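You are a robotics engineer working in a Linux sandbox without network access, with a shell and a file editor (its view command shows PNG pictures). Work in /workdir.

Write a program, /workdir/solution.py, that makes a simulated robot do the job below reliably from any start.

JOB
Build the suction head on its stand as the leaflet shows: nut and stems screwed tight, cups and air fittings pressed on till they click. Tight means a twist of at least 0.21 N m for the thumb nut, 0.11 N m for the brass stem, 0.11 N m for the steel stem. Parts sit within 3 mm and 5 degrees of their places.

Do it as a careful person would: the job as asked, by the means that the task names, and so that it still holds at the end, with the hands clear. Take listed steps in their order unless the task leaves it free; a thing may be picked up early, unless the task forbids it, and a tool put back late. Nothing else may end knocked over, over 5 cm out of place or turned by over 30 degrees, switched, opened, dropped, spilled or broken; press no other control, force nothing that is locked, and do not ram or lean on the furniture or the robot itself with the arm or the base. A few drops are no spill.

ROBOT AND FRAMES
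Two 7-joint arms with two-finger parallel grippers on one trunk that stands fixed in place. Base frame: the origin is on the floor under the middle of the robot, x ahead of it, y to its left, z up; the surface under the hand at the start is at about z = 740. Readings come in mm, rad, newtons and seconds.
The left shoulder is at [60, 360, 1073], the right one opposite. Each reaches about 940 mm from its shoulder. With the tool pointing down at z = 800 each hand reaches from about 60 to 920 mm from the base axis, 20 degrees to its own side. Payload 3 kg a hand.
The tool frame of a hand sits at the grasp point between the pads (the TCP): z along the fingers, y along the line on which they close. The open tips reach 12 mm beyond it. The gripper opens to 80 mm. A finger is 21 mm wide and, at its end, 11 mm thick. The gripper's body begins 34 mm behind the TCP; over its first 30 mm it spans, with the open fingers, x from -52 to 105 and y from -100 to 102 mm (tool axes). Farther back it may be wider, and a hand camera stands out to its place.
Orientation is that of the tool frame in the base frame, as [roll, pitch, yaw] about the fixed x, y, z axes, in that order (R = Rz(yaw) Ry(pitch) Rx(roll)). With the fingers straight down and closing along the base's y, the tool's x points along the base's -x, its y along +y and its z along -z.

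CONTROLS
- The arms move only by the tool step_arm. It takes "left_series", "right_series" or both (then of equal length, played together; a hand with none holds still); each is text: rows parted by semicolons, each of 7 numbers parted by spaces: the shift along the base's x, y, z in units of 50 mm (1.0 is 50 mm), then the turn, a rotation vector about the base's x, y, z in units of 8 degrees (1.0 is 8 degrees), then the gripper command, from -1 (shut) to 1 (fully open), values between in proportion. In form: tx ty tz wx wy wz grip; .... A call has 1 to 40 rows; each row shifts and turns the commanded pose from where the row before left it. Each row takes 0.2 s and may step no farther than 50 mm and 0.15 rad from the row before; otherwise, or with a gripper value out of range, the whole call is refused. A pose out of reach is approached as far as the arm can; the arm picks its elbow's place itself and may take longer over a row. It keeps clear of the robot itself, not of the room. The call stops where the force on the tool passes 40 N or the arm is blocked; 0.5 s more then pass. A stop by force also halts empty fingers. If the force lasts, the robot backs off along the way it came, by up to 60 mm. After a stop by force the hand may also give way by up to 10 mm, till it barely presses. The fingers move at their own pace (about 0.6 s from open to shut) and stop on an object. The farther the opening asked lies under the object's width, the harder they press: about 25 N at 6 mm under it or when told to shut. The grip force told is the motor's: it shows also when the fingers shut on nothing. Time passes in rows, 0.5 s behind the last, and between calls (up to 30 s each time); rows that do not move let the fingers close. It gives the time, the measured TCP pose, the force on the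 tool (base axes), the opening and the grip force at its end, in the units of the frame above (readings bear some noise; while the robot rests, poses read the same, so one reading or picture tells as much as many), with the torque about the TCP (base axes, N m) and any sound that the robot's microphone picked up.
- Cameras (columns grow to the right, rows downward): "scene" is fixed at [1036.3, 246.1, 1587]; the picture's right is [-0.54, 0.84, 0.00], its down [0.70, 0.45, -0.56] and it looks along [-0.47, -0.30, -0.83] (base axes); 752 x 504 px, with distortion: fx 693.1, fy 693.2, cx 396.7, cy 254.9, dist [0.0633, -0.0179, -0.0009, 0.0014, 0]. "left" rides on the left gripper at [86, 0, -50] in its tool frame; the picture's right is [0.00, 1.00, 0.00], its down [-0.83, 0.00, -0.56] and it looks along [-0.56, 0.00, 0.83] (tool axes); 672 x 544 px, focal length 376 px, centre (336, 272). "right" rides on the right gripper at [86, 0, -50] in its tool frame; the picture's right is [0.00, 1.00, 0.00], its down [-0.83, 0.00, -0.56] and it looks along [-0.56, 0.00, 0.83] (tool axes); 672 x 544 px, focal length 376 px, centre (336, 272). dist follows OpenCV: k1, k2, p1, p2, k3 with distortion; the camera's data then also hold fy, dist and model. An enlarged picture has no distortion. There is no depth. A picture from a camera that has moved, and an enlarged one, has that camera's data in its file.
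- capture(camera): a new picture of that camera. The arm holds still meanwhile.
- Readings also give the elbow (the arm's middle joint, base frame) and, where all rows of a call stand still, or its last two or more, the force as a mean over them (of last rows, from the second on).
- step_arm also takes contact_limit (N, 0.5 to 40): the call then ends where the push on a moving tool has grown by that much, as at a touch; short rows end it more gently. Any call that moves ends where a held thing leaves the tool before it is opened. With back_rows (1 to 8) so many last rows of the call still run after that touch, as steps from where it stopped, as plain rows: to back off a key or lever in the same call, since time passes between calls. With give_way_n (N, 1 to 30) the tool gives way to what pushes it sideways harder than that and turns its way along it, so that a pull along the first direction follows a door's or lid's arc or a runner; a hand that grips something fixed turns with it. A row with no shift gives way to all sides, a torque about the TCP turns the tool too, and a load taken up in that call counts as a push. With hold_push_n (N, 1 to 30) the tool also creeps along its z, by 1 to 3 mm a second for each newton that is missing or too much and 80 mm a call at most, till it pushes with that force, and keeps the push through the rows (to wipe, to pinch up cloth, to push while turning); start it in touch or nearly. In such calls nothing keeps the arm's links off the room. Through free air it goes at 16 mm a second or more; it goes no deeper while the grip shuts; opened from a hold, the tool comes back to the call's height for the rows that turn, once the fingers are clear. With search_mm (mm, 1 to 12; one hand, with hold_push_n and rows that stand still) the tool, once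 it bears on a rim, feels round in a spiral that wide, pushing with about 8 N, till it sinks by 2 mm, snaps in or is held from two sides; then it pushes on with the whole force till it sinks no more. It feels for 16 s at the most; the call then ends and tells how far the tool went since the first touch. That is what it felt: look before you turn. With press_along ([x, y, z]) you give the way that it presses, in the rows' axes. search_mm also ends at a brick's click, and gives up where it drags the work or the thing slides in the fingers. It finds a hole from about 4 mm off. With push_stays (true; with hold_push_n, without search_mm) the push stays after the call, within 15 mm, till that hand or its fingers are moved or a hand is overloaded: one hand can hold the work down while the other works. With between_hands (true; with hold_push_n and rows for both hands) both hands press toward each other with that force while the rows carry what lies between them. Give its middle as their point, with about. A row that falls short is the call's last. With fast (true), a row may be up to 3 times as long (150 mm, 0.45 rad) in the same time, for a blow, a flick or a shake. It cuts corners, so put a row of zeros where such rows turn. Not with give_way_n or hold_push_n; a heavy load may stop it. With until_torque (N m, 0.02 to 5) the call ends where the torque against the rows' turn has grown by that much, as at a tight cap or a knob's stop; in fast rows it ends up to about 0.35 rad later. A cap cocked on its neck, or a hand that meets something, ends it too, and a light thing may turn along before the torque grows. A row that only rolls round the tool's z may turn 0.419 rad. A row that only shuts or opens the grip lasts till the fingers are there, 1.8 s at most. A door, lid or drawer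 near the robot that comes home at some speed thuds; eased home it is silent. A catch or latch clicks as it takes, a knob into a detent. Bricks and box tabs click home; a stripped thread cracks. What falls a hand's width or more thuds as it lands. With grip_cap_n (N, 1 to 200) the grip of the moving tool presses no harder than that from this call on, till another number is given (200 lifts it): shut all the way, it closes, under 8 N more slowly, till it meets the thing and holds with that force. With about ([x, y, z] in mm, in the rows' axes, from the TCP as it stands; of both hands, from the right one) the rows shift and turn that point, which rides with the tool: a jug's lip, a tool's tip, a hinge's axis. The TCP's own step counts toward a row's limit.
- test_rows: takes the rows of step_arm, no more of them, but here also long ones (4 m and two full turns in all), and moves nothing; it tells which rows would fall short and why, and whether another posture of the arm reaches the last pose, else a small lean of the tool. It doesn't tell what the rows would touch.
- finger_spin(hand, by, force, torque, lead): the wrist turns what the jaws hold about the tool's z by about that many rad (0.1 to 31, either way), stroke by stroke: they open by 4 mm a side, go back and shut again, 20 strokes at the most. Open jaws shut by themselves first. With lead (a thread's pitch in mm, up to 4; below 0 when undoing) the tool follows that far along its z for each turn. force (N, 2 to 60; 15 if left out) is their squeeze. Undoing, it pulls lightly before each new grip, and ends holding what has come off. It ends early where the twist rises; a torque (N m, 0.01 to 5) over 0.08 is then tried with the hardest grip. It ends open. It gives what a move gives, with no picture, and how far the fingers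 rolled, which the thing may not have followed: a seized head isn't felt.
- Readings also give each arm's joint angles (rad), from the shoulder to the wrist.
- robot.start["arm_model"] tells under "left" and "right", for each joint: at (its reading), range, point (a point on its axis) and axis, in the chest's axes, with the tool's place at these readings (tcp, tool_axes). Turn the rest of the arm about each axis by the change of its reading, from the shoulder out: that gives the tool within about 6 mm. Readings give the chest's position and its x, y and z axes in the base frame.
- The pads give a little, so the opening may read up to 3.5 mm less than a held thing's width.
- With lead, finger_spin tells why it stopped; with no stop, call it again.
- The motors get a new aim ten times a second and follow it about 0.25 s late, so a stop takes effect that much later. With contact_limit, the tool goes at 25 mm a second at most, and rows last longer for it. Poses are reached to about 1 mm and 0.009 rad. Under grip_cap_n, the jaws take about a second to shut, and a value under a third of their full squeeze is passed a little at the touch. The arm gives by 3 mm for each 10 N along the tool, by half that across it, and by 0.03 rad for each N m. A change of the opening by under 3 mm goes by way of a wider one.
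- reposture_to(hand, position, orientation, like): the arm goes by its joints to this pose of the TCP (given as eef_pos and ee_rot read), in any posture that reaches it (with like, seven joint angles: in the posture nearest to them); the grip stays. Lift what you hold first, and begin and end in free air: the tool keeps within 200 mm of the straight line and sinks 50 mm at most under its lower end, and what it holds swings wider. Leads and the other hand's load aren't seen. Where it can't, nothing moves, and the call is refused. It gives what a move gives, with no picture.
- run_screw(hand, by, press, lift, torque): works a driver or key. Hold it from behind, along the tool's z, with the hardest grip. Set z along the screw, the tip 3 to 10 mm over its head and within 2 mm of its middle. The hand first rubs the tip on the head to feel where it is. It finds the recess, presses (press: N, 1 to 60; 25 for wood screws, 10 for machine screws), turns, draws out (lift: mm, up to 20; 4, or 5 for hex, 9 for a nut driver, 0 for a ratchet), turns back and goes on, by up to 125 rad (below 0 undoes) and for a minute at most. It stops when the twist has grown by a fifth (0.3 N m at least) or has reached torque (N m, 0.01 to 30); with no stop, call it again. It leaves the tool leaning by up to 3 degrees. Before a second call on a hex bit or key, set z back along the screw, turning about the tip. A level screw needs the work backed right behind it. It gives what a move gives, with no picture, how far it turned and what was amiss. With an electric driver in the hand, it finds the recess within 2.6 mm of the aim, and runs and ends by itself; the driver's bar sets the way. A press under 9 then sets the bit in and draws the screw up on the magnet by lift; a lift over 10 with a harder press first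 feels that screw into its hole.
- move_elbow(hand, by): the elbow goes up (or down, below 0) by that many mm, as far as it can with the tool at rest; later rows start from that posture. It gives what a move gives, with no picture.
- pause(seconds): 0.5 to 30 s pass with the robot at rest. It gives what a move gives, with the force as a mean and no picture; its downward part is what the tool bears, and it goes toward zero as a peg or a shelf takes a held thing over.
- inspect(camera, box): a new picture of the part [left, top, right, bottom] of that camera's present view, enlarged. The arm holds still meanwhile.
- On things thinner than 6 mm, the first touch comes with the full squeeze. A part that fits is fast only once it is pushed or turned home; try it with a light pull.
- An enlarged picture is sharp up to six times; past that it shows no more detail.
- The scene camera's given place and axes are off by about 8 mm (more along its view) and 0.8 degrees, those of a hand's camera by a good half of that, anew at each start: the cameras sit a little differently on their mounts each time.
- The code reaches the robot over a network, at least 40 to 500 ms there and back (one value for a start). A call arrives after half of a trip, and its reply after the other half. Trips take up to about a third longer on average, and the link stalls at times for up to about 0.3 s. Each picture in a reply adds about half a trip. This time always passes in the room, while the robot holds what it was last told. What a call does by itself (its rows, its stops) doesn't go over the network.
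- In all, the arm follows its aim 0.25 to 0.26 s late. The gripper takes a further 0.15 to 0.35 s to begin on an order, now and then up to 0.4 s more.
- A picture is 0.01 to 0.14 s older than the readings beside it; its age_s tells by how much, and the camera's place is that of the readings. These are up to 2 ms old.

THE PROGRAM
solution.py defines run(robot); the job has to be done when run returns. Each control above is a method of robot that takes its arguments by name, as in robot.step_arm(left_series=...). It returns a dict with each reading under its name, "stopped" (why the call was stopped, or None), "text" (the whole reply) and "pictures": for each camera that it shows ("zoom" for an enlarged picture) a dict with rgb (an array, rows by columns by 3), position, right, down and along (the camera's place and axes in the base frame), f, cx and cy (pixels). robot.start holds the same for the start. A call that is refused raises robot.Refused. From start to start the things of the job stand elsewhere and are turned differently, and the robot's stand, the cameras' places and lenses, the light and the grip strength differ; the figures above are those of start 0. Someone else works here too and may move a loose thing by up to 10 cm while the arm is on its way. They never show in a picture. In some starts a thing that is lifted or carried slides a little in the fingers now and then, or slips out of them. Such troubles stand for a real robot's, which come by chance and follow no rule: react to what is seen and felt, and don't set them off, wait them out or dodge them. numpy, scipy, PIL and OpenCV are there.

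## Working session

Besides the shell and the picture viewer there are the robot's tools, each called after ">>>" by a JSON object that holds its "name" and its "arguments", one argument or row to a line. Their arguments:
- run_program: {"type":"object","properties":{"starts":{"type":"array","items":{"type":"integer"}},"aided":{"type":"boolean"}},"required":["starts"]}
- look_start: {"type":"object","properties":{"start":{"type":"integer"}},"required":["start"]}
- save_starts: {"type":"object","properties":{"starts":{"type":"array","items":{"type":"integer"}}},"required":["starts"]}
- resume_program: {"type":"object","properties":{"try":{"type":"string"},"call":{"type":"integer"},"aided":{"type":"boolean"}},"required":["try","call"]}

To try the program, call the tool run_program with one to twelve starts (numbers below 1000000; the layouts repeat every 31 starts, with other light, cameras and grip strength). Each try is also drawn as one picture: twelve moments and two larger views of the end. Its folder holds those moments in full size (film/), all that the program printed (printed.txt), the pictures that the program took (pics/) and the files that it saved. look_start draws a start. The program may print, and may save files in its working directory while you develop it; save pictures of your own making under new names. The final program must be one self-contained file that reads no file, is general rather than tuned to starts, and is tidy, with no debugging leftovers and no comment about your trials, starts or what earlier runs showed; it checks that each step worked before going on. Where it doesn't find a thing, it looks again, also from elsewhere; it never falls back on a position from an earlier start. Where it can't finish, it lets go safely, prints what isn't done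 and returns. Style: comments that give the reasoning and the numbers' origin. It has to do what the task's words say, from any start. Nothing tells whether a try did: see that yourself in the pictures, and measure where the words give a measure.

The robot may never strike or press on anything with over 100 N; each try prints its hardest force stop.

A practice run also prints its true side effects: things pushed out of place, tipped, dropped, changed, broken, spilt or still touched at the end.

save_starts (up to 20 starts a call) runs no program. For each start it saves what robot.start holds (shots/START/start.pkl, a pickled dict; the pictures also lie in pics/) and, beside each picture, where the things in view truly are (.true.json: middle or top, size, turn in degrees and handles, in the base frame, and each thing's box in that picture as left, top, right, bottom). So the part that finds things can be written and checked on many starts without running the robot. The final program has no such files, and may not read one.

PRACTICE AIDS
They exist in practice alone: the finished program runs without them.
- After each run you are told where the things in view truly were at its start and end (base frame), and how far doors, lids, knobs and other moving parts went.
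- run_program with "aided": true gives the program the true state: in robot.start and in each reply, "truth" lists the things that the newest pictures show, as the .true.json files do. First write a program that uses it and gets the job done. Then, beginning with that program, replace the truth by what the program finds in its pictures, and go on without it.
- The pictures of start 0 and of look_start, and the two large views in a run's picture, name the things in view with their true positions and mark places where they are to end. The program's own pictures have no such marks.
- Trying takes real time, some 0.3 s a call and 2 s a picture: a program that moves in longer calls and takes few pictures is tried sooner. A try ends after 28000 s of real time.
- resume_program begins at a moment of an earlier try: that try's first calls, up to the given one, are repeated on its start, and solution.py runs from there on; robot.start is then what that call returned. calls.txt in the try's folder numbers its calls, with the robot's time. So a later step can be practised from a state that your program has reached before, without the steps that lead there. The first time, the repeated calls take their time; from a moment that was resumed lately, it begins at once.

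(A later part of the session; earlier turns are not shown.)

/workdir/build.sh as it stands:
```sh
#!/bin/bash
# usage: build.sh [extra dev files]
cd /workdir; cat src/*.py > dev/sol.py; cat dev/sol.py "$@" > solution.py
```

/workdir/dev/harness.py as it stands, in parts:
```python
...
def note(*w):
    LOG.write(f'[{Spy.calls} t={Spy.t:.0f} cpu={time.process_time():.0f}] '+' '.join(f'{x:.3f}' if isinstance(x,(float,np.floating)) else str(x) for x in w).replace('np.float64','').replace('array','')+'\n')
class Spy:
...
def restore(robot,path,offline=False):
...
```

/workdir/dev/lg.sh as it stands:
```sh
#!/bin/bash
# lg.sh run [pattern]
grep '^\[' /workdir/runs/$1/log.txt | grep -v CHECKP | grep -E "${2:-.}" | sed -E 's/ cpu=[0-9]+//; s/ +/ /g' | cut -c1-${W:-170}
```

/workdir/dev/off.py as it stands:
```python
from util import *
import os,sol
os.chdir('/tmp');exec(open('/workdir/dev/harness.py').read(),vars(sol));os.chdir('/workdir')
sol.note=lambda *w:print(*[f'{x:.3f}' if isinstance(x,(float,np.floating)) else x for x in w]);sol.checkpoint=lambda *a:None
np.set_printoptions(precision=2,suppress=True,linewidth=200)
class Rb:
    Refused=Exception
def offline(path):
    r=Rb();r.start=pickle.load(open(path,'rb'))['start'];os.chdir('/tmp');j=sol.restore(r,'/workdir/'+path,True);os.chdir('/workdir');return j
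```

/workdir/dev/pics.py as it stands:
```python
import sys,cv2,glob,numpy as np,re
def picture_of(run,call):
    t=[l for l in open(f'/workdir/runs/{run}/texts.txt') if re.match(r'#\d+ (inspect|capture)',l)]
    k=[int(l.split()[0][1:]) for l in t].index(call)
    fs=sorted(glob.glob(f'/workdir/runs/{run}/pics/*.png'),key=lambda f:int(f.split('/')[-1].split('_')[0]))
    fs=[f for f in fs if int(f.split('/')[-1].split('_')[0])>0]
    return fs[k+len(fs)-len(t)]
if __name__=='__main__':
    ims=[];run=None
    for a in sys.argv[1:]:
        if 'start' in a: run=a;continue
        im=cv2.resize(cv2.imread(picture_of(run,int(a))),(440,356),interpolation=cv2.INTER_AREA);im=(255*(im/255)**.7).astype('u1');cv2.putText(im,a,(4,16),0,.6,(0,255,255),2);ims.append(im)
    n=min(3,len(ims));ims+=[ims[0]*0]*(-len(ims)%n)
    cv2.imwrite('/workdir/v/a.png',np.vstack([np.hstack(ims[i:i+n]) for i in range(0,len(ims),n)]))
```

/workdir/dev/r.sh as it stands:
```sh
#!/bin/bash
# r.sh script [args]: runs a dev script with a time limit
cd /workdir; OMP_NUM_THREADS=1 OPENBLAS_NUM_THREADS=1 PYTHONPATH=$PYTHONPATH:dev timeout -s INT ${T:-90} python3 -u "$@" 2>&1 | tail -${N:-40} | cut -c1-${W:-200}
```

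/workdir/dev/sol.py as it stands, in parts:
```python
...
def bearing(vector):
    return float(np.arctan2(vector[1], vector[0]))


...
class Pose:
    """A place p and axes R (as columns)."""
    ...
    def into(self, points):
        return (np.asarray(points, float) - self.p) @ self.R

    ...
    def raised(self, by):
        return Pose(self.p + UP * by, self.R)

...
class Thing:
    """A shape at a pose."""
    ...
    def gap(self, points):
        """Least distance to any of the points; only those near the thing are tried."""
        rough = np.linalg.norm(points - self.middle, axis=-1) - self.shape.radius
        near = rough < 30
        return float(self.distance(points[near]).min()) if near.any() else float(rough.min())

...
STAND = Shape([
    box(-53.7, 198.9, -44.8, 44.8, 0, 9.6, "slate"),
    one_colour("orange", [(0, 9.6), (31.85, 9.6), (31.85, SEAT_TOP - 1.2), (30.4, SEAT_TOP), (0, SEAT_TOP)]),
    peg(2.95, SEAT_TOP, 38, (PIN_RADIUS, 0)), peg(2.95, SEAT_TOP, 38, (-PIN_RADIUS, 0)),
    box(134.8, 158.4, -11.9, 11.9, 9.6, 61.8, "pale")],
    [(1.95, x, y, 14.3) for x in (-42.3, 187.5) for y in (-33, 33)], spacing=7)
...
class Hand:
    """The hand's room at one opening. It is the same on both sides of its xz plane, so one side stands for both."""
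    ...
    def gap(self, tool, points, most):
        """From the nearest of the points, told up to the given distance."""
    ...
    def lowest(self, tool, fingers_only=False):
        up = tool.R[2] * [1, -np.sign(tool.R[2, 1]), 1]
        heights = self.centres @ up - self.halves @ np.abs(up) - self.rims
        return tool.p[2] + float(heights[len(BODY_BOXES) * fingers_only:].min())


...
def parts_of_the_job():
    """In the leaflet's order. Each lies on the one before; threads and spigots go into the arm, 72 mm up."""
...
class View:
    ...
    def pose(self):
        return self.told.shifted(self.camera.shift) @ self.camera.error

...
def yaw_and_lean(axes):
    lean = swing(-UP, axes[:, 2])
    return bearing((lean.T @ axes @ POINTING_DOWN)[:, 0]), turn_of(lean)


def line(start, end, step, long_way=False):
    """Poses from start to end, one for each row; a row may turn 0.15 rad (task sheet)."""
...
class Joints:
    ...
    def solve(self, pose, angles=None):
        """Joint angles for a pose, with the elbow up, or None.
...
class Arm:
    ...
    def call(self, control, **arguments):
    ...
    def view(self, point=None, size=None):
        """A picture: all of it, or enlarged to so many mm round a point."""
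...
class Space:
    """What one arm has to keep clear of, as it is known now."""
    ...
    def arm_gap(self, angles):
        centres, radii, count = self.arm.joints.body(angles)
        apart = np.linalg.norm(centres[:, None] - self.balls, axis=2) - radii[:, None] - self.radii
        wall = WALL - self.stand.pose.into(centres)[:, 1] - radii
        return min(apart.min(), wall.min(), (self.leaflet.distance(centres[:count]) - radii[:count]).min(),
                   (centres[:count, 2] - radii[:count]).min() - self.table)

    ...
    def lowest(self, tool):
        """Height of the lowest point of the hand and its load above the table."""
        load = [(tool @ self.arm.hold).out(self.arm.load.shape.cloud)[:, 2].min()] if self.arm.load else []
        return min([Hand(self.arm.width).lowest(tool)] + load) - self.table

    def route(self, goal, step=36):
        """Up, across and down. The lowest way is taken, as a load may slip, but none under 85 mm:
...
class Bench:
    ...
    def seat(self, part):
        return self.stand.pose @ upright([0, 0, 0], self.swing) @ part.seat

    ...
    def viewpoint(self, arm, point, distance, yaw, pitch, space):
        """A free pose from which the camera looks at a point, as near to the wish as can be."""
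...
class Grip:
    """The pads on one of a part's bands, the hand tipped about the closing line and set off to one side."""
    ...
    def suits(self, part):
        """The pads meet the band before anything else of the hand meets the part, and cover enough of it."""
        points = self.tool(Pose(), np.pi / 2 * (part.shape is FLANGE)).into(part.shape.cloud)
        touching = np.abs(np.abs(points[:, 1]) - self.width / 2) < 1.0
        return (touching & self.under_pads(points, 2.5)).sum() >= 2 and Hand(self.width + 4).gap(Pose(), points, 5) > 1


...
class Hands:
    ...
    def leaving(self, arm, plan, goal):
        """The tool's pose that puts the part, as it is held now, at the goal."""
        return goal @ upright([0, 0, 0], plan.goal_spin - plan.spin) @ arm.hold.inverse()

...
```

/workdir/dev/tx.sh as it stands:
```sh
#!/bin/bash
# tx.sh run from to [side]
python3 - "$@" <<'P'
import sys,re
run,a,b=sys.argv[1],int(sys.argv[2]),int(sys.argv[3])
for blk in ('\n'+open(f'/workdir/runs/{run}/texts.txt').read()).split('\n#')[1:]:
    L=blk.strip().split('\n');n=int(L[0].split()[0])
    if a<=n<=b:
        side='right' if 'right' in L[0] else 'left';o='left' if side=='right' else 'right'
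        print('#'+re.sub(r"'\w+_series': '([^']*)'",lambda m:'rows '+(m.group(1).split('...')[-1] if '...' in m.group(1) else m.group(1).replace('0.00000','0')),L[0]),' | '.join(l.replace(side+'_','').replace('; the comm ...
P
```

>>> {"name": "resume_program", "arguments": {
  "try": "017_start3",
  "call": 364,
  "aided": true
}}

```text
start 3: the program ran to its end; ended at 1721 s after 456 calls; force stops 0; side effects: none; picture: runs/020_start3/film.png
truly, at the start (base frame, mm): tool flange middle [708.0, -50.0, 772.0], turned 19.0 degrees; spacer middle [722.0, 125.0, 747.0], turned 153.0 degrees; tool arm middle [766.0, -134.0, 745.0], turned 179.0 degrees; thick washer middle [779.0, 41.0, 744.0], turned 3.0 degrees; brass stem middle [345.0, -106.0, 770.0], turned -17.0 degrees; suction cup middle [464.0, -172.0, 753.0], turned 169.0 degrees; steel stem middle [445.0, 110.0, 770.0], turned 107.0 degrees; suction cup middle [615.0, -138.0, 753.0], turned -72.0 degrees; air fitting middle [617.0, -26.0, 754.0], turned 94.0 degrees; air fitting middle [379.0, -191.0, 754.0], turned -18.0 degrees; thumb nut middle [854.0, -40.0, 749.0], turned -154.0 degrees; leaflet middle [566.0, -320.0, 873.0], turned 178.0 degrees
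truly, at the end (base frame, mm): tool flange middle [685.0, 50.0, 802.0], turned 0.0 degrees; spacer middle [685.0, 50.0, 795.0], turned -180.0 degrees; tool arm middle [608.0, 49.0, 807.0], turned -180.0 degrees; thick washer middle [685.0, 49.0, 816.0], turned 81.0 degrees; brass stem middle [595.0, 49.0, 834.0], turned -30.0 degrees; suction cup middle [595.0, 49.0, 869.0], turned -160.0 degrees; steel stem middle [519.0, 49.0, 834.0], turned -174.0 degrees; suction cup middle [519.0, 49.0, 869.0], turned -58.0 degrees; air fitting middle [633.0, 49.0, 819.0], turned -162.0 degrees; air fitting middle [379.0, -191.0, 754.0], turned -18.0 degrees; thumb nut middle [685.0, 50.0, 829.0], turned 78.0 degrees; leaflet middle [566.0, -320.0, 873.0], turned 178.0 degrees
```

```bash
cd /workdir && W=190 dev/lg.sh 020_start3 | sed 's/; the comm.*//; s/stopped in row . (\w* hand): //' | head -90
```

```text
[364 t=0] plan brass stem ('right', (0.0), 0, 0, ([ 0. , 0. , 31.5]), ([594.99, 49.93, 804.49]))
[366 t=822] sight brass stem [ 1.35 -0.41 -0. ] 0.000 0.724 0.455
[369 t=828] width 20.500 21.600 [-0.66 -0.73 0.2 ]
[371 t=829] hold brass stem 0.000 [ 0. 0. -0.08] -0.000 0.535 0.418 20.500
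[371 t=829] hold brass stem -1.500 [0. 0. 0.92] 0.000 0.480 0.440 20.500
[374 t=833] head [-0.9 -1.4 0. ] 0 -0.008 0.733
[375 t=833] hold brass stem 0.000 [ 0. -0. -0.59] -0.000 0.506 0.369 20.500
[380 t=842] lower brass stem [ 0.6 -0.48 5.14] [-0.9 0.1 -0.8] True
[381 t=850] search [ 0.4 -3.38 2.64] [-1.22 -0.09 6.92] it sank and bears again, or is held from two sides
[382 t=912] spin [ 1.1 -1.68 0.24] 33.300 fingers rolled: 18.5 strokes: 7
[383 t=964] spin [ 0.6 -1.28 0.24] 53.100 fingers rolled: 6.37 strokes: 5 stopped: the twist at the wrist rose to the torque asked for
[386 t=968] sight brass stem [ 0.14 -3.07 -0. ] -0.000 0.765 0.448
[386 t=968] plan black cup ('left', (0.4), 0, 0, ([ 0., 0., 25.]), ([595. , 50.68, 857.19]))
[389 t=978] sight black cup [1.11 0.77 0. ] 0.000 0.892 0.638
[392 t=983] width 32.200 33.800 [ 0.28 -0.32 -0.92]
[394 t=985] hold black cup 0.000 [-0. 0. 0.03] 0.000 0.856 0.600 32.200
[397 t=988] head [-0.72 -0.44 -0. ] -0.008 0.003 0.885
[398 t=988] hold black cup 0.000 [0. 0. 0.02] 0.000 0.869 0.623 32.200
[403 t=996] >> heard: snap
[403 t=996] lower black cup [-0.24 0.63 -0.92] [ 1.5 -2.2 3.3] False
[404 t=998] press 10 [-0.14 0.13 -1.12] [ 0.76 -1.91 8.8 ] 32.200 None False
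[405 t=1000] press 15 [ 0.06 0.13 -1.32] [-2.35 -0.02 14.26] 32.200 None False
[406 t=1001] press 20 [ 0.16 0.03 -1.32] [-3.5 0.95 18.92] 32.200 None False
[407 t=1003] press 25 [ 0.16 -0.07 -1.32] [-4.55 0.82 24.43] 32.200 None False
[408 t=1004] press 30 [ 0.26 -0.17 -1.42] [-6.54 3.36 29.12] 32.200 None False
[411 t=1009] sight black cup [-0.63 1.86 -0. ] 0.000 0.855 0.552
[411 t=1009] plan orange cup ('left', (0.0), 0, 0, ([ 0., 0., 25.]), ([519. , 49.26, 857.19]))
[413 t=1012] sight orange cup [0.76 0.42 0. ] 0.000 0.905 0.638
[416 t=1018] width 21.900 23.800 [-0.6 -0.1 0.2]
[418 t=1019] hold orange cup 0.000 [-0. -0. 0.52] 0.000 0.844 0.564 21.900
[421 t=1022] head [-1.03 -0.09 0. ] 0.003 -0.006 0.955
[422 t=1022] hold orange cup 0.000 [-0. -0. 0.01] 0.000 0.871 0.554 21.900
[427 t=1030] lower orange cup [ 0.5 0.16 -0.37] [0.9 0.3 2.3] False
[428 t=1031] press 10 [ 0.7 -0.14 -0.37] [-1.77 2.09 9.07] 21.900 None False
[429 t=1033] press 15 [ 0.8 -0.34 -0.37] [-3.81 3.52 13.98] 21.900 None False
[430 t=1034] press 20 [ 0.7 -0.84 -0.57] [-5.21 4.24 19.6 ] 21.900 None False
[431 t=1036] press 25 [ 0.9 -0.94 -0.67] [-5.8 3.75 24.01] 21.900 None False
[432 t=1038] press 30 [ 0.9 -1.14 -0.67] [-7.69 4.72 29.09] 21.900 None False
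[435 t=1042] sight orange cup [-0.83 -0.27 -0. ] -0.000 0.920 0.617
[435 t=1042] plan inner air fitting ('left', (1.26), 0.3, 0, ([ 3. , 0. , 25.6]), ([633. , 50.29, 804.2 ]))
[437 t=1050] sight inner air fitting [0.57 0.2 0. ] 0.000 0.950 0.386
[440 t=1055] width 13.100 13.600 [-1.15 0.13 -0.55]
[442 t=1056] hold inner air fitting 0.000 [-0. 0. -0.27] 0.000 0.807 0.466 13.100
[442 t=1056] hold inner air fitting -1.500 [-0. 0. -0.21] 0.000 0.817 0.468 13.100
[445 t=1062] head [-0.74 -0.86 0. ] -0.006 -0.001 0.923
[446 t=1062] hold inner air fitting 0.000 [-0. -0. 0.02] -0.000 0.811 0.501 13.100
[451 t=1071] lower inner air fitting [ 0.97 0.49 -0.29] [-0.7 0.6 -0.7] True
[452 t=1073] press 10 [ 1.07 0.49 -0.29] [-4. 2.21 9.5 ] 13.100 None False
[453 t=1074] press 15 [ 1.27 0.39 -0.29] [-6.01 3.22 13.9 ] 13.100 None False
[454 t=1076] press 20 [ 1.37 0.29 -0.29] [-8.48 4.49 19.57] 13.100 None False
[455 t=1078] press 25 [ 1.37 0.19 -0.29] [-10.72 5.61 24.64] 13.100 None False
[456 t=1079] press 30 [ 1.57 0.19 -0.99] [-10.23 5.59 28.25] 13.100 None False
[459 t=1084] sight inner air fitting [-6. -6. 0.] 0.000 0.000 0.000
[459 t=1084] SETBACK the inner air fitting isn't where it should be
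[465 t=1093] search inner air fitting 0.238 [635.25 14.46 746.8 ] 0.000
[480 t=1112] search inner air fitting 0.347 [303.76 -93.14 748.54] 1.682
[486 t=1138] examined inner air fitting [ 0.66 1.58 -0.91] 1.682 1.685 0.217 0.206
[492 t=1147] search inner air fitting 0.000 None None
[507 t=1164] search inner air fitting 0.344 [303.97 -94.23 748.19] 1.671
[513 t=1183] examined inner air fitting [ 0.5 -6.36 -0.02] 1.671 1.685 0.219 0.216
[519 t=1192] search inner air fitting 0.000 None None
[534 t=1210] search inner air fitting 0.335 [303.62 -93.4 748.68] 1.686
[536 t=1227] SETBACK there is no place to look from
[542 t=1237] search inner air fitting 0.000 None None
[543 t=1241] elbow [ 0.66 0.18 0.38 2.24 -0.21 0.6 -2.57] False None
[558 t=1255] search inner air fitting 0.345 [303.41 -92.6 747.94] 1.674
[564 t=1272] examined inner air fitting [0.82 5.11 0.44] 1.674 1.680 0.195 0.201
[570 t=1281] search inner air fitting 0.000 None None
[585 t=1296] search inner air fitting 0.264 [ 324.26 -211.39 740.75] 0.000
[587 t=1311] SETBACK there is no place to look from
[593 t=1322] search inner air fitting 0.000 None None
[608 t=1338] search inner air fitting 0.331 [303.55 -93.3 749.48] 1.668
[609 t=1348] elbow [ 0.26 0.66 0.46 1.11 -0.44 1.24 -2.42] False None
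[611 t=1354] SETBACK there is no place to look from
[617 t=1365] search inner air fitting 0.000 None None
[632 t=1381] search inner air fitting 0.344 [ 304.49 -187.44 751.33] 1.699
[633 t=1389] elbow [ 0.22 0.66 0.52 1.12 -0.48 1.24 -2.4 ] False None
[636 t=1395] elbow [ 0.86 0.47 0.26 2.09 -0.37 0.49 -2.43] False None
[640 t=1403] examined inner air fitting [ 0.44 -5.02 -2.82] 1.699 1.753 0.310 0.208
[646 t=1412] search inner air fitting 0.000 None None
[661 t=1430] search inner air fitting 0.270 [ 323.91 -200.44 739.98] 0.000
[663 t=1446] SETBACK there is no place to look from
[666 t=1452] elbow [ 0.68 0.33 0.5 2. -0.07 0.96 0.78] False None
[669 t=1456] elbow [ 0.78 0.33 0.34 1.98 -0.29 0.95 -0.85] False None
[671 t=1460] search inner air fitting 0.000 None None
[686 t=1477] search inner air fitting 0.264 [ 324.22 -212.75 739.97] 0.000
[688 t=1492] SETBACK there is no place to look from
[691 t=1497] elbow [ 0.56 0.36 0.64 2. -0.13 0.98 0.83] False None
[694 t=1502] elbow [ 0.56 0.36 0.58 1.98 -0.39 0.98 -0.78] False None
[696 t=1505] search inner air fitting 0.000 None None
```

```bash
cd /workdir && grep -n "^heard" runs/020_start3/texts.txt | head; dev/tx.sh 020_start3 401 403 | cut -c1-330;dev/tx.sh 020_start3 426 427 | cut -c1-330; dev/tx.sh 020_start3 450 452 | cut -c1-400; python3 dev/pics.py 020_start3 442 444 445 459 435 411
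```

```text
656:heard: snap
1079:heard: snap
1502:heard: snap
#401 step_arm {rows x2} time_s: 993.7 | eef_pos: [593.8, 49.6, 893.5] | ee_rot: [-3.138, 0.008, 1.829] | contact_force: [0.0, -0.6, -1.1] | gripper_width: 32.2 | finger_force: 34.3 | stops so far: 1, the hardest at 40 N
#402 step_arm {rows x2} time_s: 994.7 | eef_pos: [594.8, 49.2, 893.5] | ee_rot: [-3.138, 0.008, 1.831] | contact_force: [0.3, -0.1, -0.4] | gripper_width: 32.2 | finger_force: 33.9 | stops so far: 1, the hardest at 40 N
#403 step_arm {rows x5, 'contact_limit': 5} time_s: 996.3 | eef_pos: [594.1, 49.6, 880.3] | ee_rot: [-3.138, 0.01, 1.829] | contact_force: [1.5, -2.2, 3.3] | gripper_width: 32.2 | finger_force: 33.4 | heard: snap | stops so far: 1, the hardest at 40 N
#426 step_arm {rows .x2} time_s: 1028.0 | eef_pos: [517.9, 49.7, 893.0] | ee_rot: [3.14, 0.003, 1.838] | contact_force: [0.0, -0.2, -0.4] | gripper_width: 21.9 | finger_force: 34.1 | stops so far: 1, the hardest at 40 N
#427 step_arm {rows x5, 'contact_limit': 5} time_s: 1029.6 | eef_pos: [518.5, 50.7, 881.5] | ee_rot: [3.14, 0.003, 1.838] | contact_force: [0.9, 0.3, 2.3] | gripper_width: 21.9 | finger_force: 33.9 | heard: snap | stops so far: 1, the hardest at 40 N
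#450 step_arm {rows .x2} time_s: 1069.6 | eef_pos: [635.1, 49.9, 839.3] | ee_rot: [-3.14, -0.304, -3.135] | contact_force: [0.1, 0.4, -0.4] | gripper_width: 13.1 | finger_force: 34.2 | stops so far: 1, the hardest at 40 N
#451 step_arm {rows x4, 'contact_limit': 5} time_s: 1071.3 | eef_pos: [636.4, 49.7, 829.2] | ee_rot: [-3.141, -0.302, -3.135] | contact_force: [-0.7, 0.6, -0.7] | gripper_width: 13.1 | finger_force: 34.0 | heard: snap | stops so far: 1, the hardest at 40 N | stopped in row 4 (left hand): the force on the tool changed by as much as was asked
#452 step_arm {rows .x5, 'hold_push_n': 10, 'press_along': [0, 0, -1]} time_s: 1072.8 | eef_pos: [636.5, 49.7, 829.2] | ee_rot: [-3.141, -0.304, -3.135] | contact_force: [-4.0, 2.3, 8.3] | mean force: [-4.0, 2.21, 9.5] | gripper_width: 13.1 | finger_force: 33.6 | stops so far: 1, the hardest at 40 N
```

View /workdir/v/a.png

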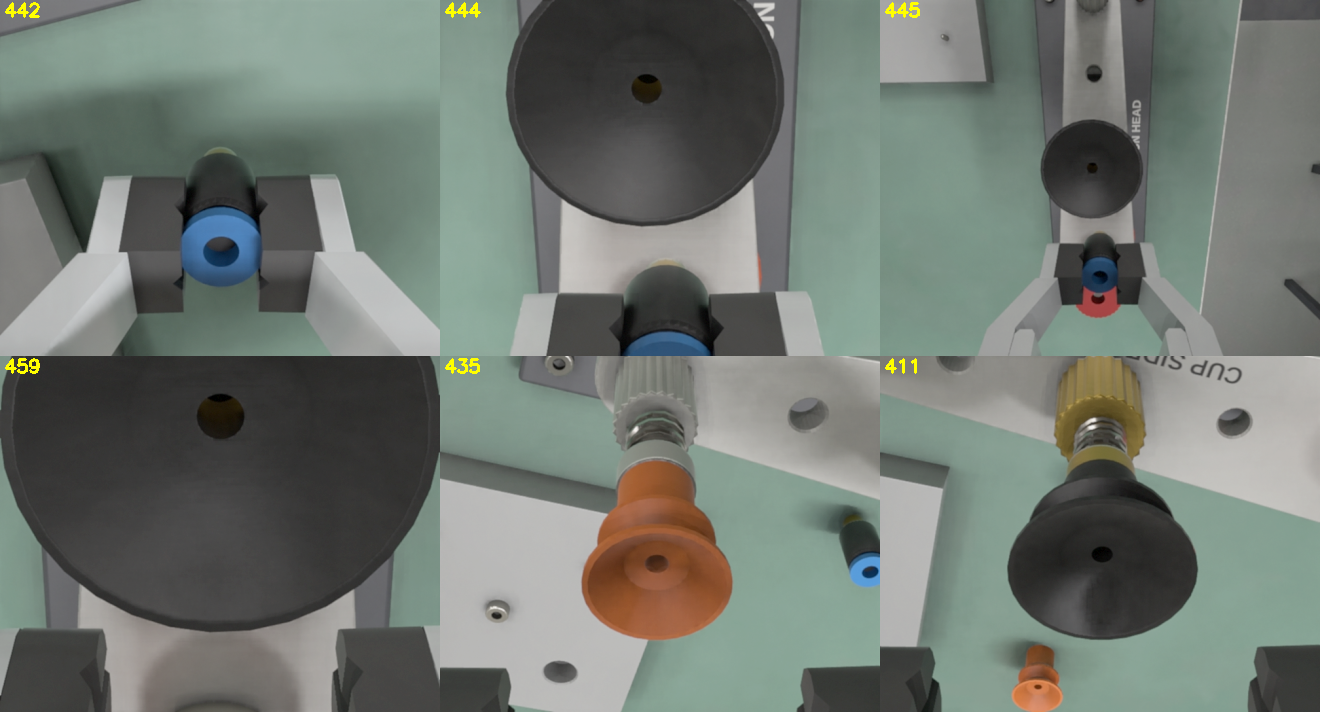

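```bash
cd /workdir && ls runs/020_start3/state_4[0-6]*; cat > dev/x7.py <<'E'

def run(robot):
    import traceback
    job=restore(robot,'/workdir/runs/020_start3/state_446.pkl');b=job.bench;Spy.calls=450
    try:
        arm=b.working;part=arm.load
        tool=job.hands.leaving(arm,arm.plan,b.seat(part));note(tool.p)
        def rel(dz,n=3):
            arm.call('step_arm',left_series=f'0 0 {dz/50} 0 0 0 -1'+'; 0 0 0 0 0 0 -1'*n)
        for k in range(26):
            rel(-.5);note(arm.pose.p-tool.p,arm.force,'snap' in arm.text)
            if 'snap' in arm.text: break
        for k in range(12):
            rel(.6);note('up',arm.pose.p-tool.p,arm.force,[l for l in arm.text.split('\n') if 'heard' in l])
    except Exception: note('CRASH',traceback.format_exc())
E
./build.sh dev/harness.py dev/x7.py
```

```text
runs/020_start3/state_411.pkl
runs/020_start3/state_422.pkl
runs/020_start3/state_435.pkl
runs/020_start3/state_446.pkl
runs/020_start3/state_459.pkl
```

>>> {"name": "resume_program", "arguments": {
  "try": "020_start3",
  "call": 450
}}

```text
start 3: the program ran to its end; ended at 1112 s after 35 calls; force stops 0; side effects: sh air1 is still touched; picture: runs/021_start3/film.png
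truly, at the start (base frame, mm): tool flange middle [708.0, -50.0, 772.0], turned 19.0 degrees; spacer middle [722.0, 125.0, 747.0], turned 153.0 degrees; tool arm middle [766.0, -134.0, 745.0], turned 179.0 degrees; thick washer middle [779.0, 41.0, 744.0], turned 3.0 degrees; brass stem middle [345.0, -106.0, 770.0], turned -17.0 degrees; suction cup middle [464.0, -172.0, 753.0], turned 169.0 degrees; steel stem middle [445.0, 110.0, 770.0], turned 107.0 degrees; suction cup middle [615.0, -138.0, 753.0], turned -72.0 degrees; air fitting middle [617.0, -26.0, 754.0], turned 94.0 degrees; air fitting middle [379.0, -191.0, 754.0], turned -18.0 degrees; thumb nut middle [854.0, -40.0, 749.0], turned -154.0 degrees; leaflet middle [566.0, -320.0, 873.0], turned 178.0 degrees
truly, at the end (base frame, mm): tool flange middle [685.0, 50.0, 806.0], turned 0.0 degrees; spacer middle [685.0, 50.0, 799.0], turned 180.0 degrees; tool arm middle [609.0, 50.0, 812.0], turned 180.0 degrees; thick washer middle [685.0, 50.0, 820.0], turned 81.0 degrees; steel stem middle [519.0, 50.0, 840.0], turned -174.0 degrees; air fitting middle [633.0, 50.0, 823.0], turned -161.0 degrees; thumb nut middle [686.0, 50.0, 833.0], turned 78.0 degrees; leaflet middle [566.0, -320.0, 873.0], turned 178.0 degrees
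```

```bash
cd /workdir && dev/lg.sh 021_start3 | cut -d']' -f2- ; cat > dev/x7.py <<'E'

def run(robot):
    import traceback
    job=restore(robot,'/workdir/runs/017_start3/state_364.pkl');b=job.bench;Spy.calls=362
    try:
        arm=b.working
        for t in (.16,.16,.22,.3,.4,.55,.8):
            arm.call("finger_spin", hand=arm.name, by=6, force=15, torque=t, lead=1.25)
            note(t,arm.pose.p,arm.width,arm.text[arm.text.find("fingers rolled"):].replace("\n", " "),[l for l in arm.text.split('\n') if 'heard' in l])
            arm.view()
            note([t for t in Spy.truth if 'steel' in str(t)][0])
    except Exception: note('CRASH',traceback.format_exc())
E
./build.sh dev/harness.py dev/x7.py
```

```text
 [636.17 50.07 829.49]
 [-0.27 -0.77 9.41] [ 0.07 0.2 -0.2 ] False
 [ 0.13 -0.77 8.21] [-0.35 -0.25 0.32] False
 [ 0.03 -0.87 8.21] [-0.2 0.2 -0.07] False
 [ 0.13 -0.77 8.31] [-0.06 0.14 -0.1 ] False
 [ 0.03 -0.87 7.31] [-0.09 0.21 0.14] False
 [-0.17 -0.97 6.31] [-0.18 0.06 0.24] False
 [-0.17 -0.97 6.31] [-0.1 0.17 0.1 ] False
 [-0.17 -0.77 5.21] [-0.6 0.33 0.14] False
 [-0.17 -0.77 5.31] [-0.8 0.2 -0.23] False
 [-0.07 -0.77 4.31] [-0.45 0.57 0.03] False
 [-0.07 -0.77 4.31] [-0.22 0.11 -0.15] False
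 [-0.07 -0.77 4.31] [-0.31 -0.02 -0.16] False
 [-0.37 -0.57 3.31] [-0.24 0.29 -0.23] False
 [-0.37 -0.57 3.31] [-0.32 0.19 -0.23] False
 [-0.07 -0.37 2.01] [-2.45 0.29 0.4 ] False
 [-0.07 -0.27 2.01] [-2.51 0.12 0.11] False
 [-0.27 -0.27 1.91] [-0.65 0.1 -0.11] False
 [-0.37 -0.37 1.01] [-0.52 0.07 -0.23] False
 [-0.07 -0.37 0.51] [-2.34 -0.09 1.5 ] False
 [-0.07 -0.37 0.41] [-1.6 0.4 2.34] False
 [-0.07 -0.37 0.41] [-1.47 0.05 2.58] False
 [-0.07 -0.37 0.41] [-1.32 0.22 2.42] False
 >> heard: snap
 [-0.77 -0.27 -0.59] [-5.78 1.73 4.37] True
 up [-0.77 -0.37 -0.59] [-5.85 2.29 4.03] []
 up [-0.77 -0.27 -0.59] [-3.03 -0.25 1.52] []
 up [-0.67 -0.77 -0.79] [-1.33 1.32 -2.43] []
 up [-0.67 -0.87 -0.79] [-1.34 1.04 -2.92] []
 up [-0.67 -0.87 -0.79] [-2.94 0.5 -2.55] []
 up [-0.57 -0.67 -0.59] [-2.23 -0.15 -5.09] []
 up [-0.47 -0.57 -0.49] [-2.22 -0.56 -5.51] []
 up [-0.27 -1.07 0.81] [-1.94 -0.04 -5.75] []
 up [-0.17 -0.97 0.81] [-2.33 -0.31 -5.64] []
 up [ 0.03 -0.57 1.61] [-1.97 -0.17 -6.85] []
 up [-0.27 -0.37 2.71] [-0.32 -0.13 -6.16] []
 up [-0.47 -0.57 3.61] [ 0.2 0.19 -6.31] []
```

>>> {"name": "resume_program", "arguments": {
  "try": "017_start3",
  "call": 362,
  "aided": true
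}}

```text
start 3: the program ran to its end; ended at 1040 s after 14 calls; force stops 0; side effects: none; picture: runs/022_start3/film.png
truly, at the start (base frame, mm): tool flange middle [708.0, -50.0, 772.0], turned 19.0 degrees; spacer middle [722.0, 125.0, 747.0], turned 153.0 degrees; tool arm middle [766.0, -134.0, 745.0], turned 179.0 degrees; thick washer middle [779.0, 41.0, 744.0], turned 3.0 degrees; brass stem middle [345.0, -106.0, 770.0], turned -17.0 degrees; suction cup middle [464.0, -172.0, 753.0], turned 169.0 degrees; steel stem middle [445.0, 110.0, 770.0], turned 107.0 degrees; suction cup middle [615.0, -138.0, 753.0], turned -72.0 degrees; air fitting middle [617.0, -26.0, 754.0], turned 94.0 degrees; air fitting middle [379.0, -191.0, 754.0], turned -18.0 degrees; thumb nut middle [854.0, -40.0, 749.0], turned -154.0 degrees; leaflet middle [566.0, -320.0, 873.0], turned 178.0 degrees
truly, at the end (base frame, mm): tool flange middle [685.0, 50.0, 802.0], turned -1.0 degrees; spacer middle [684.0, 50.0, 795.0], turned 179.0 degrees; tool arm middle [608.0, 51.0, 807.0], turned 179.0 degrees; thick washer middle [684.0, 49.0, 816.0], turned 80.0 degrees; brass stem middle [345.0, -106.0, 770.0], turned -17.0 degrees; suction cup middle [464.0, -172.0, 753.0], turned 169.0 degrees; steel stem middle [518.0, 54.0, 834.0], turned -173.0 degrees; suction cup middle [615.0, -138.0, 753.0], turned -72.0 degrees; air fitting middle [617.0, -26.0, 754.0], turned 94.0 degrees; air fitting middle [379.0, -191.0, 754.0], turned -18.0 degrees; thumb nut middle [685.0, 50.0, 829.0], turned 77.0 degrees; leaflet middle [566.0, -320.0, 873.0], turned 178.0 degrees
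```

```bash
cd /workdir && W=260 dev/lg.sh 022_start3 | cut -d']' -f2-
```

```text
 0.160 [517.4 54.1 837.6] 28.300 fingers rolled: 6.004 strokes: 3 []
 {'name': 'steel stem', 'centre': [518.0, 52.0, 834.0], 'size': [18.0, 18.0, 60.0], 'yaw': -165.0, 'tilt': 0, 'foot_top_z': [804.0, 864.0]}
 0.160 [517.8 52.9 836.4] 27.800 fingers rolled: 6.004 strokes: 5 []
 {'name': 'steel stem', 'centre': [518.0, 53.0, 834.0], 'size': [18.0, 18.0, 60.0], 'yaw': -165.0, 'tilt': 0, 'foot_top_z': [804.0, 864.0]}
 0.220 [519.3 52.7 836.4] 28.000 fingers rolled: 6.004 strokes: 4 []
 {'name': 'steel stem', 'centre': [518.0, 52.0, 834.0], 'size': [18.0, 18.0, 60.0], 'yaw': -166.0, 'tilt': 0, 'foot_top_z': [804.0, 864.0]}
 0.300 [517.8 53.2 836. ] 27.900 fingers rolled: 6.004 strokes: 4 []
 {'name': 'steel stem', 'centre': [518.0, 53.0, 834.0], 'size': [18.0, 18.0, 60.0], 'yaw': -166.0, 'tilt': 0, 'foot_top_z': [804.0, 864.0]}
 0.400 [518.1 53.2 836.5] 27.700 fingers rolled: 2.513 strokes: 5 stopped: it turns too hard, or the strokes slip, at about 0.28 N m []
 {'name': 'steel stem', 'centre': [518.0, 53.0, 834.0], 'size': [18.0, 18.0, 60.0], 'yaw': -173.0, 'tilt': 0, 'foot_top_z': [804.0, 864.0]}
 0.550 [518.8 52.9 836. ] 28.200 fingers rolled: 6.004 strokes: 4 []
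 {'name': 'steel stem', 'centre': [519.0, 54.0, 834.0], 'size': [18.0, 18.0, 60.0], 'yaw': -173.0, 'tilt': 0, 'foot_top_z': [804.0, 864.0]}
 0.800 [518.4 53.2 836.2] 28.200 fingers rolled: 6.004 strokes: 4 []
 {'name': 'steel stem', 'centre': [518.0, 54.0, 834.0], 'size': [18.0, 18.0, 60.0], 'yaw': -173.0, 'tilt': 0, 'foot_top_z': [804.0, 864.0]}
```

```bash
cd /workdir && cat > dev/q.py <<'E'
from off import *
from sol import *
P=parts_of_the_job()
for p in P: p.pose=p.seat
for p in P[7:9]: p.pose=p.seat.raised(-.6)
F=P[10]
things=[Thing(STAND,Pose())]+P[:10]
cloud=np.concatenate([t.cloud for t in things])
for band in [(0,14,13.6),(0,17,13.6),(0,20,13.6)]:
  for pitch in (.95,1.05,1.15):
    row=[]
    for off in (0,2,4,6,8):
        g=Grip(band,pitch,off,0)
        if not g.suits(F): row.append('        -         ');continue
        t=g.tool(F.pose,np.pi/2)
        row.append(' '.join(f'{min(Hand(w).gap(t.raised(h),cloud,9) for h in hs):4.1f}' for w,hs in ((13.3,(0,)),(13.3,(4,8,12)),(17.5,(0,4,8,12))))+f' {Hand(20).lowest(g.tool(Pose(),0)):3.0f}')
    print(band[1],pitch,' |'.join(row))
g=Grip((0,17,13.6),1.05,5,0);print(g.tool(Pose(),0).into([[0,0,z] for z in (8,17,25,29)]))
j=offline('runs/013_start3/state_129.pkl');b=j.bench;a=b.arms[0];print(a.pose.p,yaw_and_lean(a.pose.R),a.angles,b.arms[1].pose.p)
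S=Space(b,a);print(S.gap(a.pose),S.arm_gap(a.angles),S.lowest(a.pose))
spot=np.array([*b.parts[3].last_place[:2],b.table+15]);ahead=bearing(spot-a.joints.shoulder)
for yaw in (-2.7,-1,.7):
    g=b.viewpoint(a,spot,280,ahead+yaw,.15,S);r=S.route(g);print(g.p,yaw_and_lean(g.R),a.joints.solve(g),r and len(r))
    if not r:
        an=a.angles
        for q in line(a.pose,g,36):
            an=a.joints.solve(q,an);print(q.p,an,an is not None and S.arm_gap(an))
            if an is None: break
E
dev/r.sh dev/q.py
```

```text
14 0.95 -1.1 -4.5 -4.5   9 |-0.4 -3.3 -3.3  10 | 0.2 -2.4 -2.4  11 | 3.0 -0.0 -0.0   8 | 0.6  0.9  0.6   5
14 1.05  0.5 -2.0 -2.0   2 | 1.3  0.1 -0.0   3 | 2.8  1.5  1.0   4 | 3.8  3.6  2.0   3 | 2.3  4.2  2.0  -0
14 1.15  0.5  1.2 -0.9  -5 | 1.3  2.3 -0.0  -4 | 2.5  3.7  1.1  -3 | 4.1  4.2  2.0  -2 | 3.1  4.4  2.1  -5
17 0.95 -2.9 -5.1 -5.1  12 |-2.9 -2.6 -2.9  13 |-1.9 -0.6 -1.9  14 | 1.2 -0.6 -0.6  11 | 3.1  1.7  1.7   8
17 1.05  1.1 -1.3 -1.3   5 | 1.7 -0.4 -0.4   6 | 2.2  1.9  1.5   7 | 4.1  3.3  2.1   6 | 4.2  4.5  2.1   3
17 1.15  0.8  1.6 -0.5  -2 | 2.0  2.9  0.5  -1 | 3.4  3.6  1.8  -0 | 4.2  4.5  2.1   1 | 4.3  4.7  2.3  -2
20 0.95 -5.0 -3.3 -5.0  15 |-3.2 -0.9 -3.2  16 |-1.2  1.1 -1.2  17 |-0.9  1.1 -0.9  14 | 2.4  1.1  1.1  11
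20 1.05 -1.0 -1.2 -1.2   8 |-0.4  1.1 -0.4   9 | 1.4  2.9  1.3  10 | 3.2  3.8  2.1   9 | 4.4  4.9  2.4   6
20 1.15  1.4  1.6 -0.0   1 | 2.7  2.8  0.8   2 | 4.1  3.5  1.6   3 | 4.4  4.4  2.4   4 | 4.6  5.2  2.6   1
[[-18.24   0.    16.23]
 [-10.44   0.    11.75]
 [ -3.5    0.     7.77]
 [ -0.03   0.     5.78]]
[773.1  84.3 946.2] (-1.4206365901849394, array([0.15, 0.02, 0.  ])) [ 0.28  0.93  0.22  0.96 -0.3   1.36 -0.92] [ 540.7 -362.8 1240.8]
30.0 280.7023256662151 192.55694435873033
[822.74  42.07 945.3 ] (-3.1176686312199946, array([ 0.  , -0.15,  0.  ])) [ 0.38  1.08  0.06  0.72 -0.13  1.2  -2.67] None
[776.92  81.05 946.13] [ 0.27  0.94  0.24  0.94 -0.32  1.34 -1.05] 280.83136556636555
[780.74  77.8  946.06] [ 0.27  0.96  0.26  0.93 -0.33  1.33 -1.17] 281.3476702920007
[784.55  74.56 945.99] [ 0.26  0.97  0.28  0.92 -0.35  1.32 -1.3 ] 281.84302539216475
[788.37  71.31 945.92] [ 0.25  0.98  0.29  0.9  -0.36  1.31 -1.42] 282.3484975926643
[792.19  68.06 945.86] [ 0.25  0.99  0.31  0.88 -0.38  1.3  -1.55] 282.86384613378334
[796.01  64.81 945.79] [ 0.24  1.01  0.33  0.87 -0.39  1.29 -1.67] 283.3855718661814
[799.83  61.56 945.72] [ 0.24  1.02  0.35  0.85 -0.41  1.29 -1.8 ] 283.90970163267696
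[803.65  58.31 945.65] [ 0.23  1.04  0.37  0.83 -0.42  1.28 -1.93] 284.4316301309568
[807.46  55.07 945.58] [ 0.23  1.05  0.38  0.81 -0.44  1.27 -2.06] 284.9458928535647
[811.28  51.82 945.51] [ 0.23  1.07  0.4   0.78 -0.45  1.26 -2.19] 285.4458319787389
[815.1   48.57 945.44] [ 0.23  1.09  0.42  0.76 -0.46  1.25 -2.31] 285.9230634104587
[818.92  45.32 945.37] [ 0.23  1.11  0.43  0.73 -0.48  1.25 -2.44] 286.36658294697185
[822.74  42.07 945.3 ] None False
[772.42  84.18 945.3 ] (-1.4176686312199944, array([0.15, 0.02, 0.  ])) [ 0.36  0.92  0.08  0.97 -0.19  1.34 -0.96] 1
[737.15  28.86 945.3 ] (0.28233136878000553, array([-0.04,  0.14,  0.  ])) [0.39 0.9  0.08 1.   0.04 1.36 0.71] 13
```

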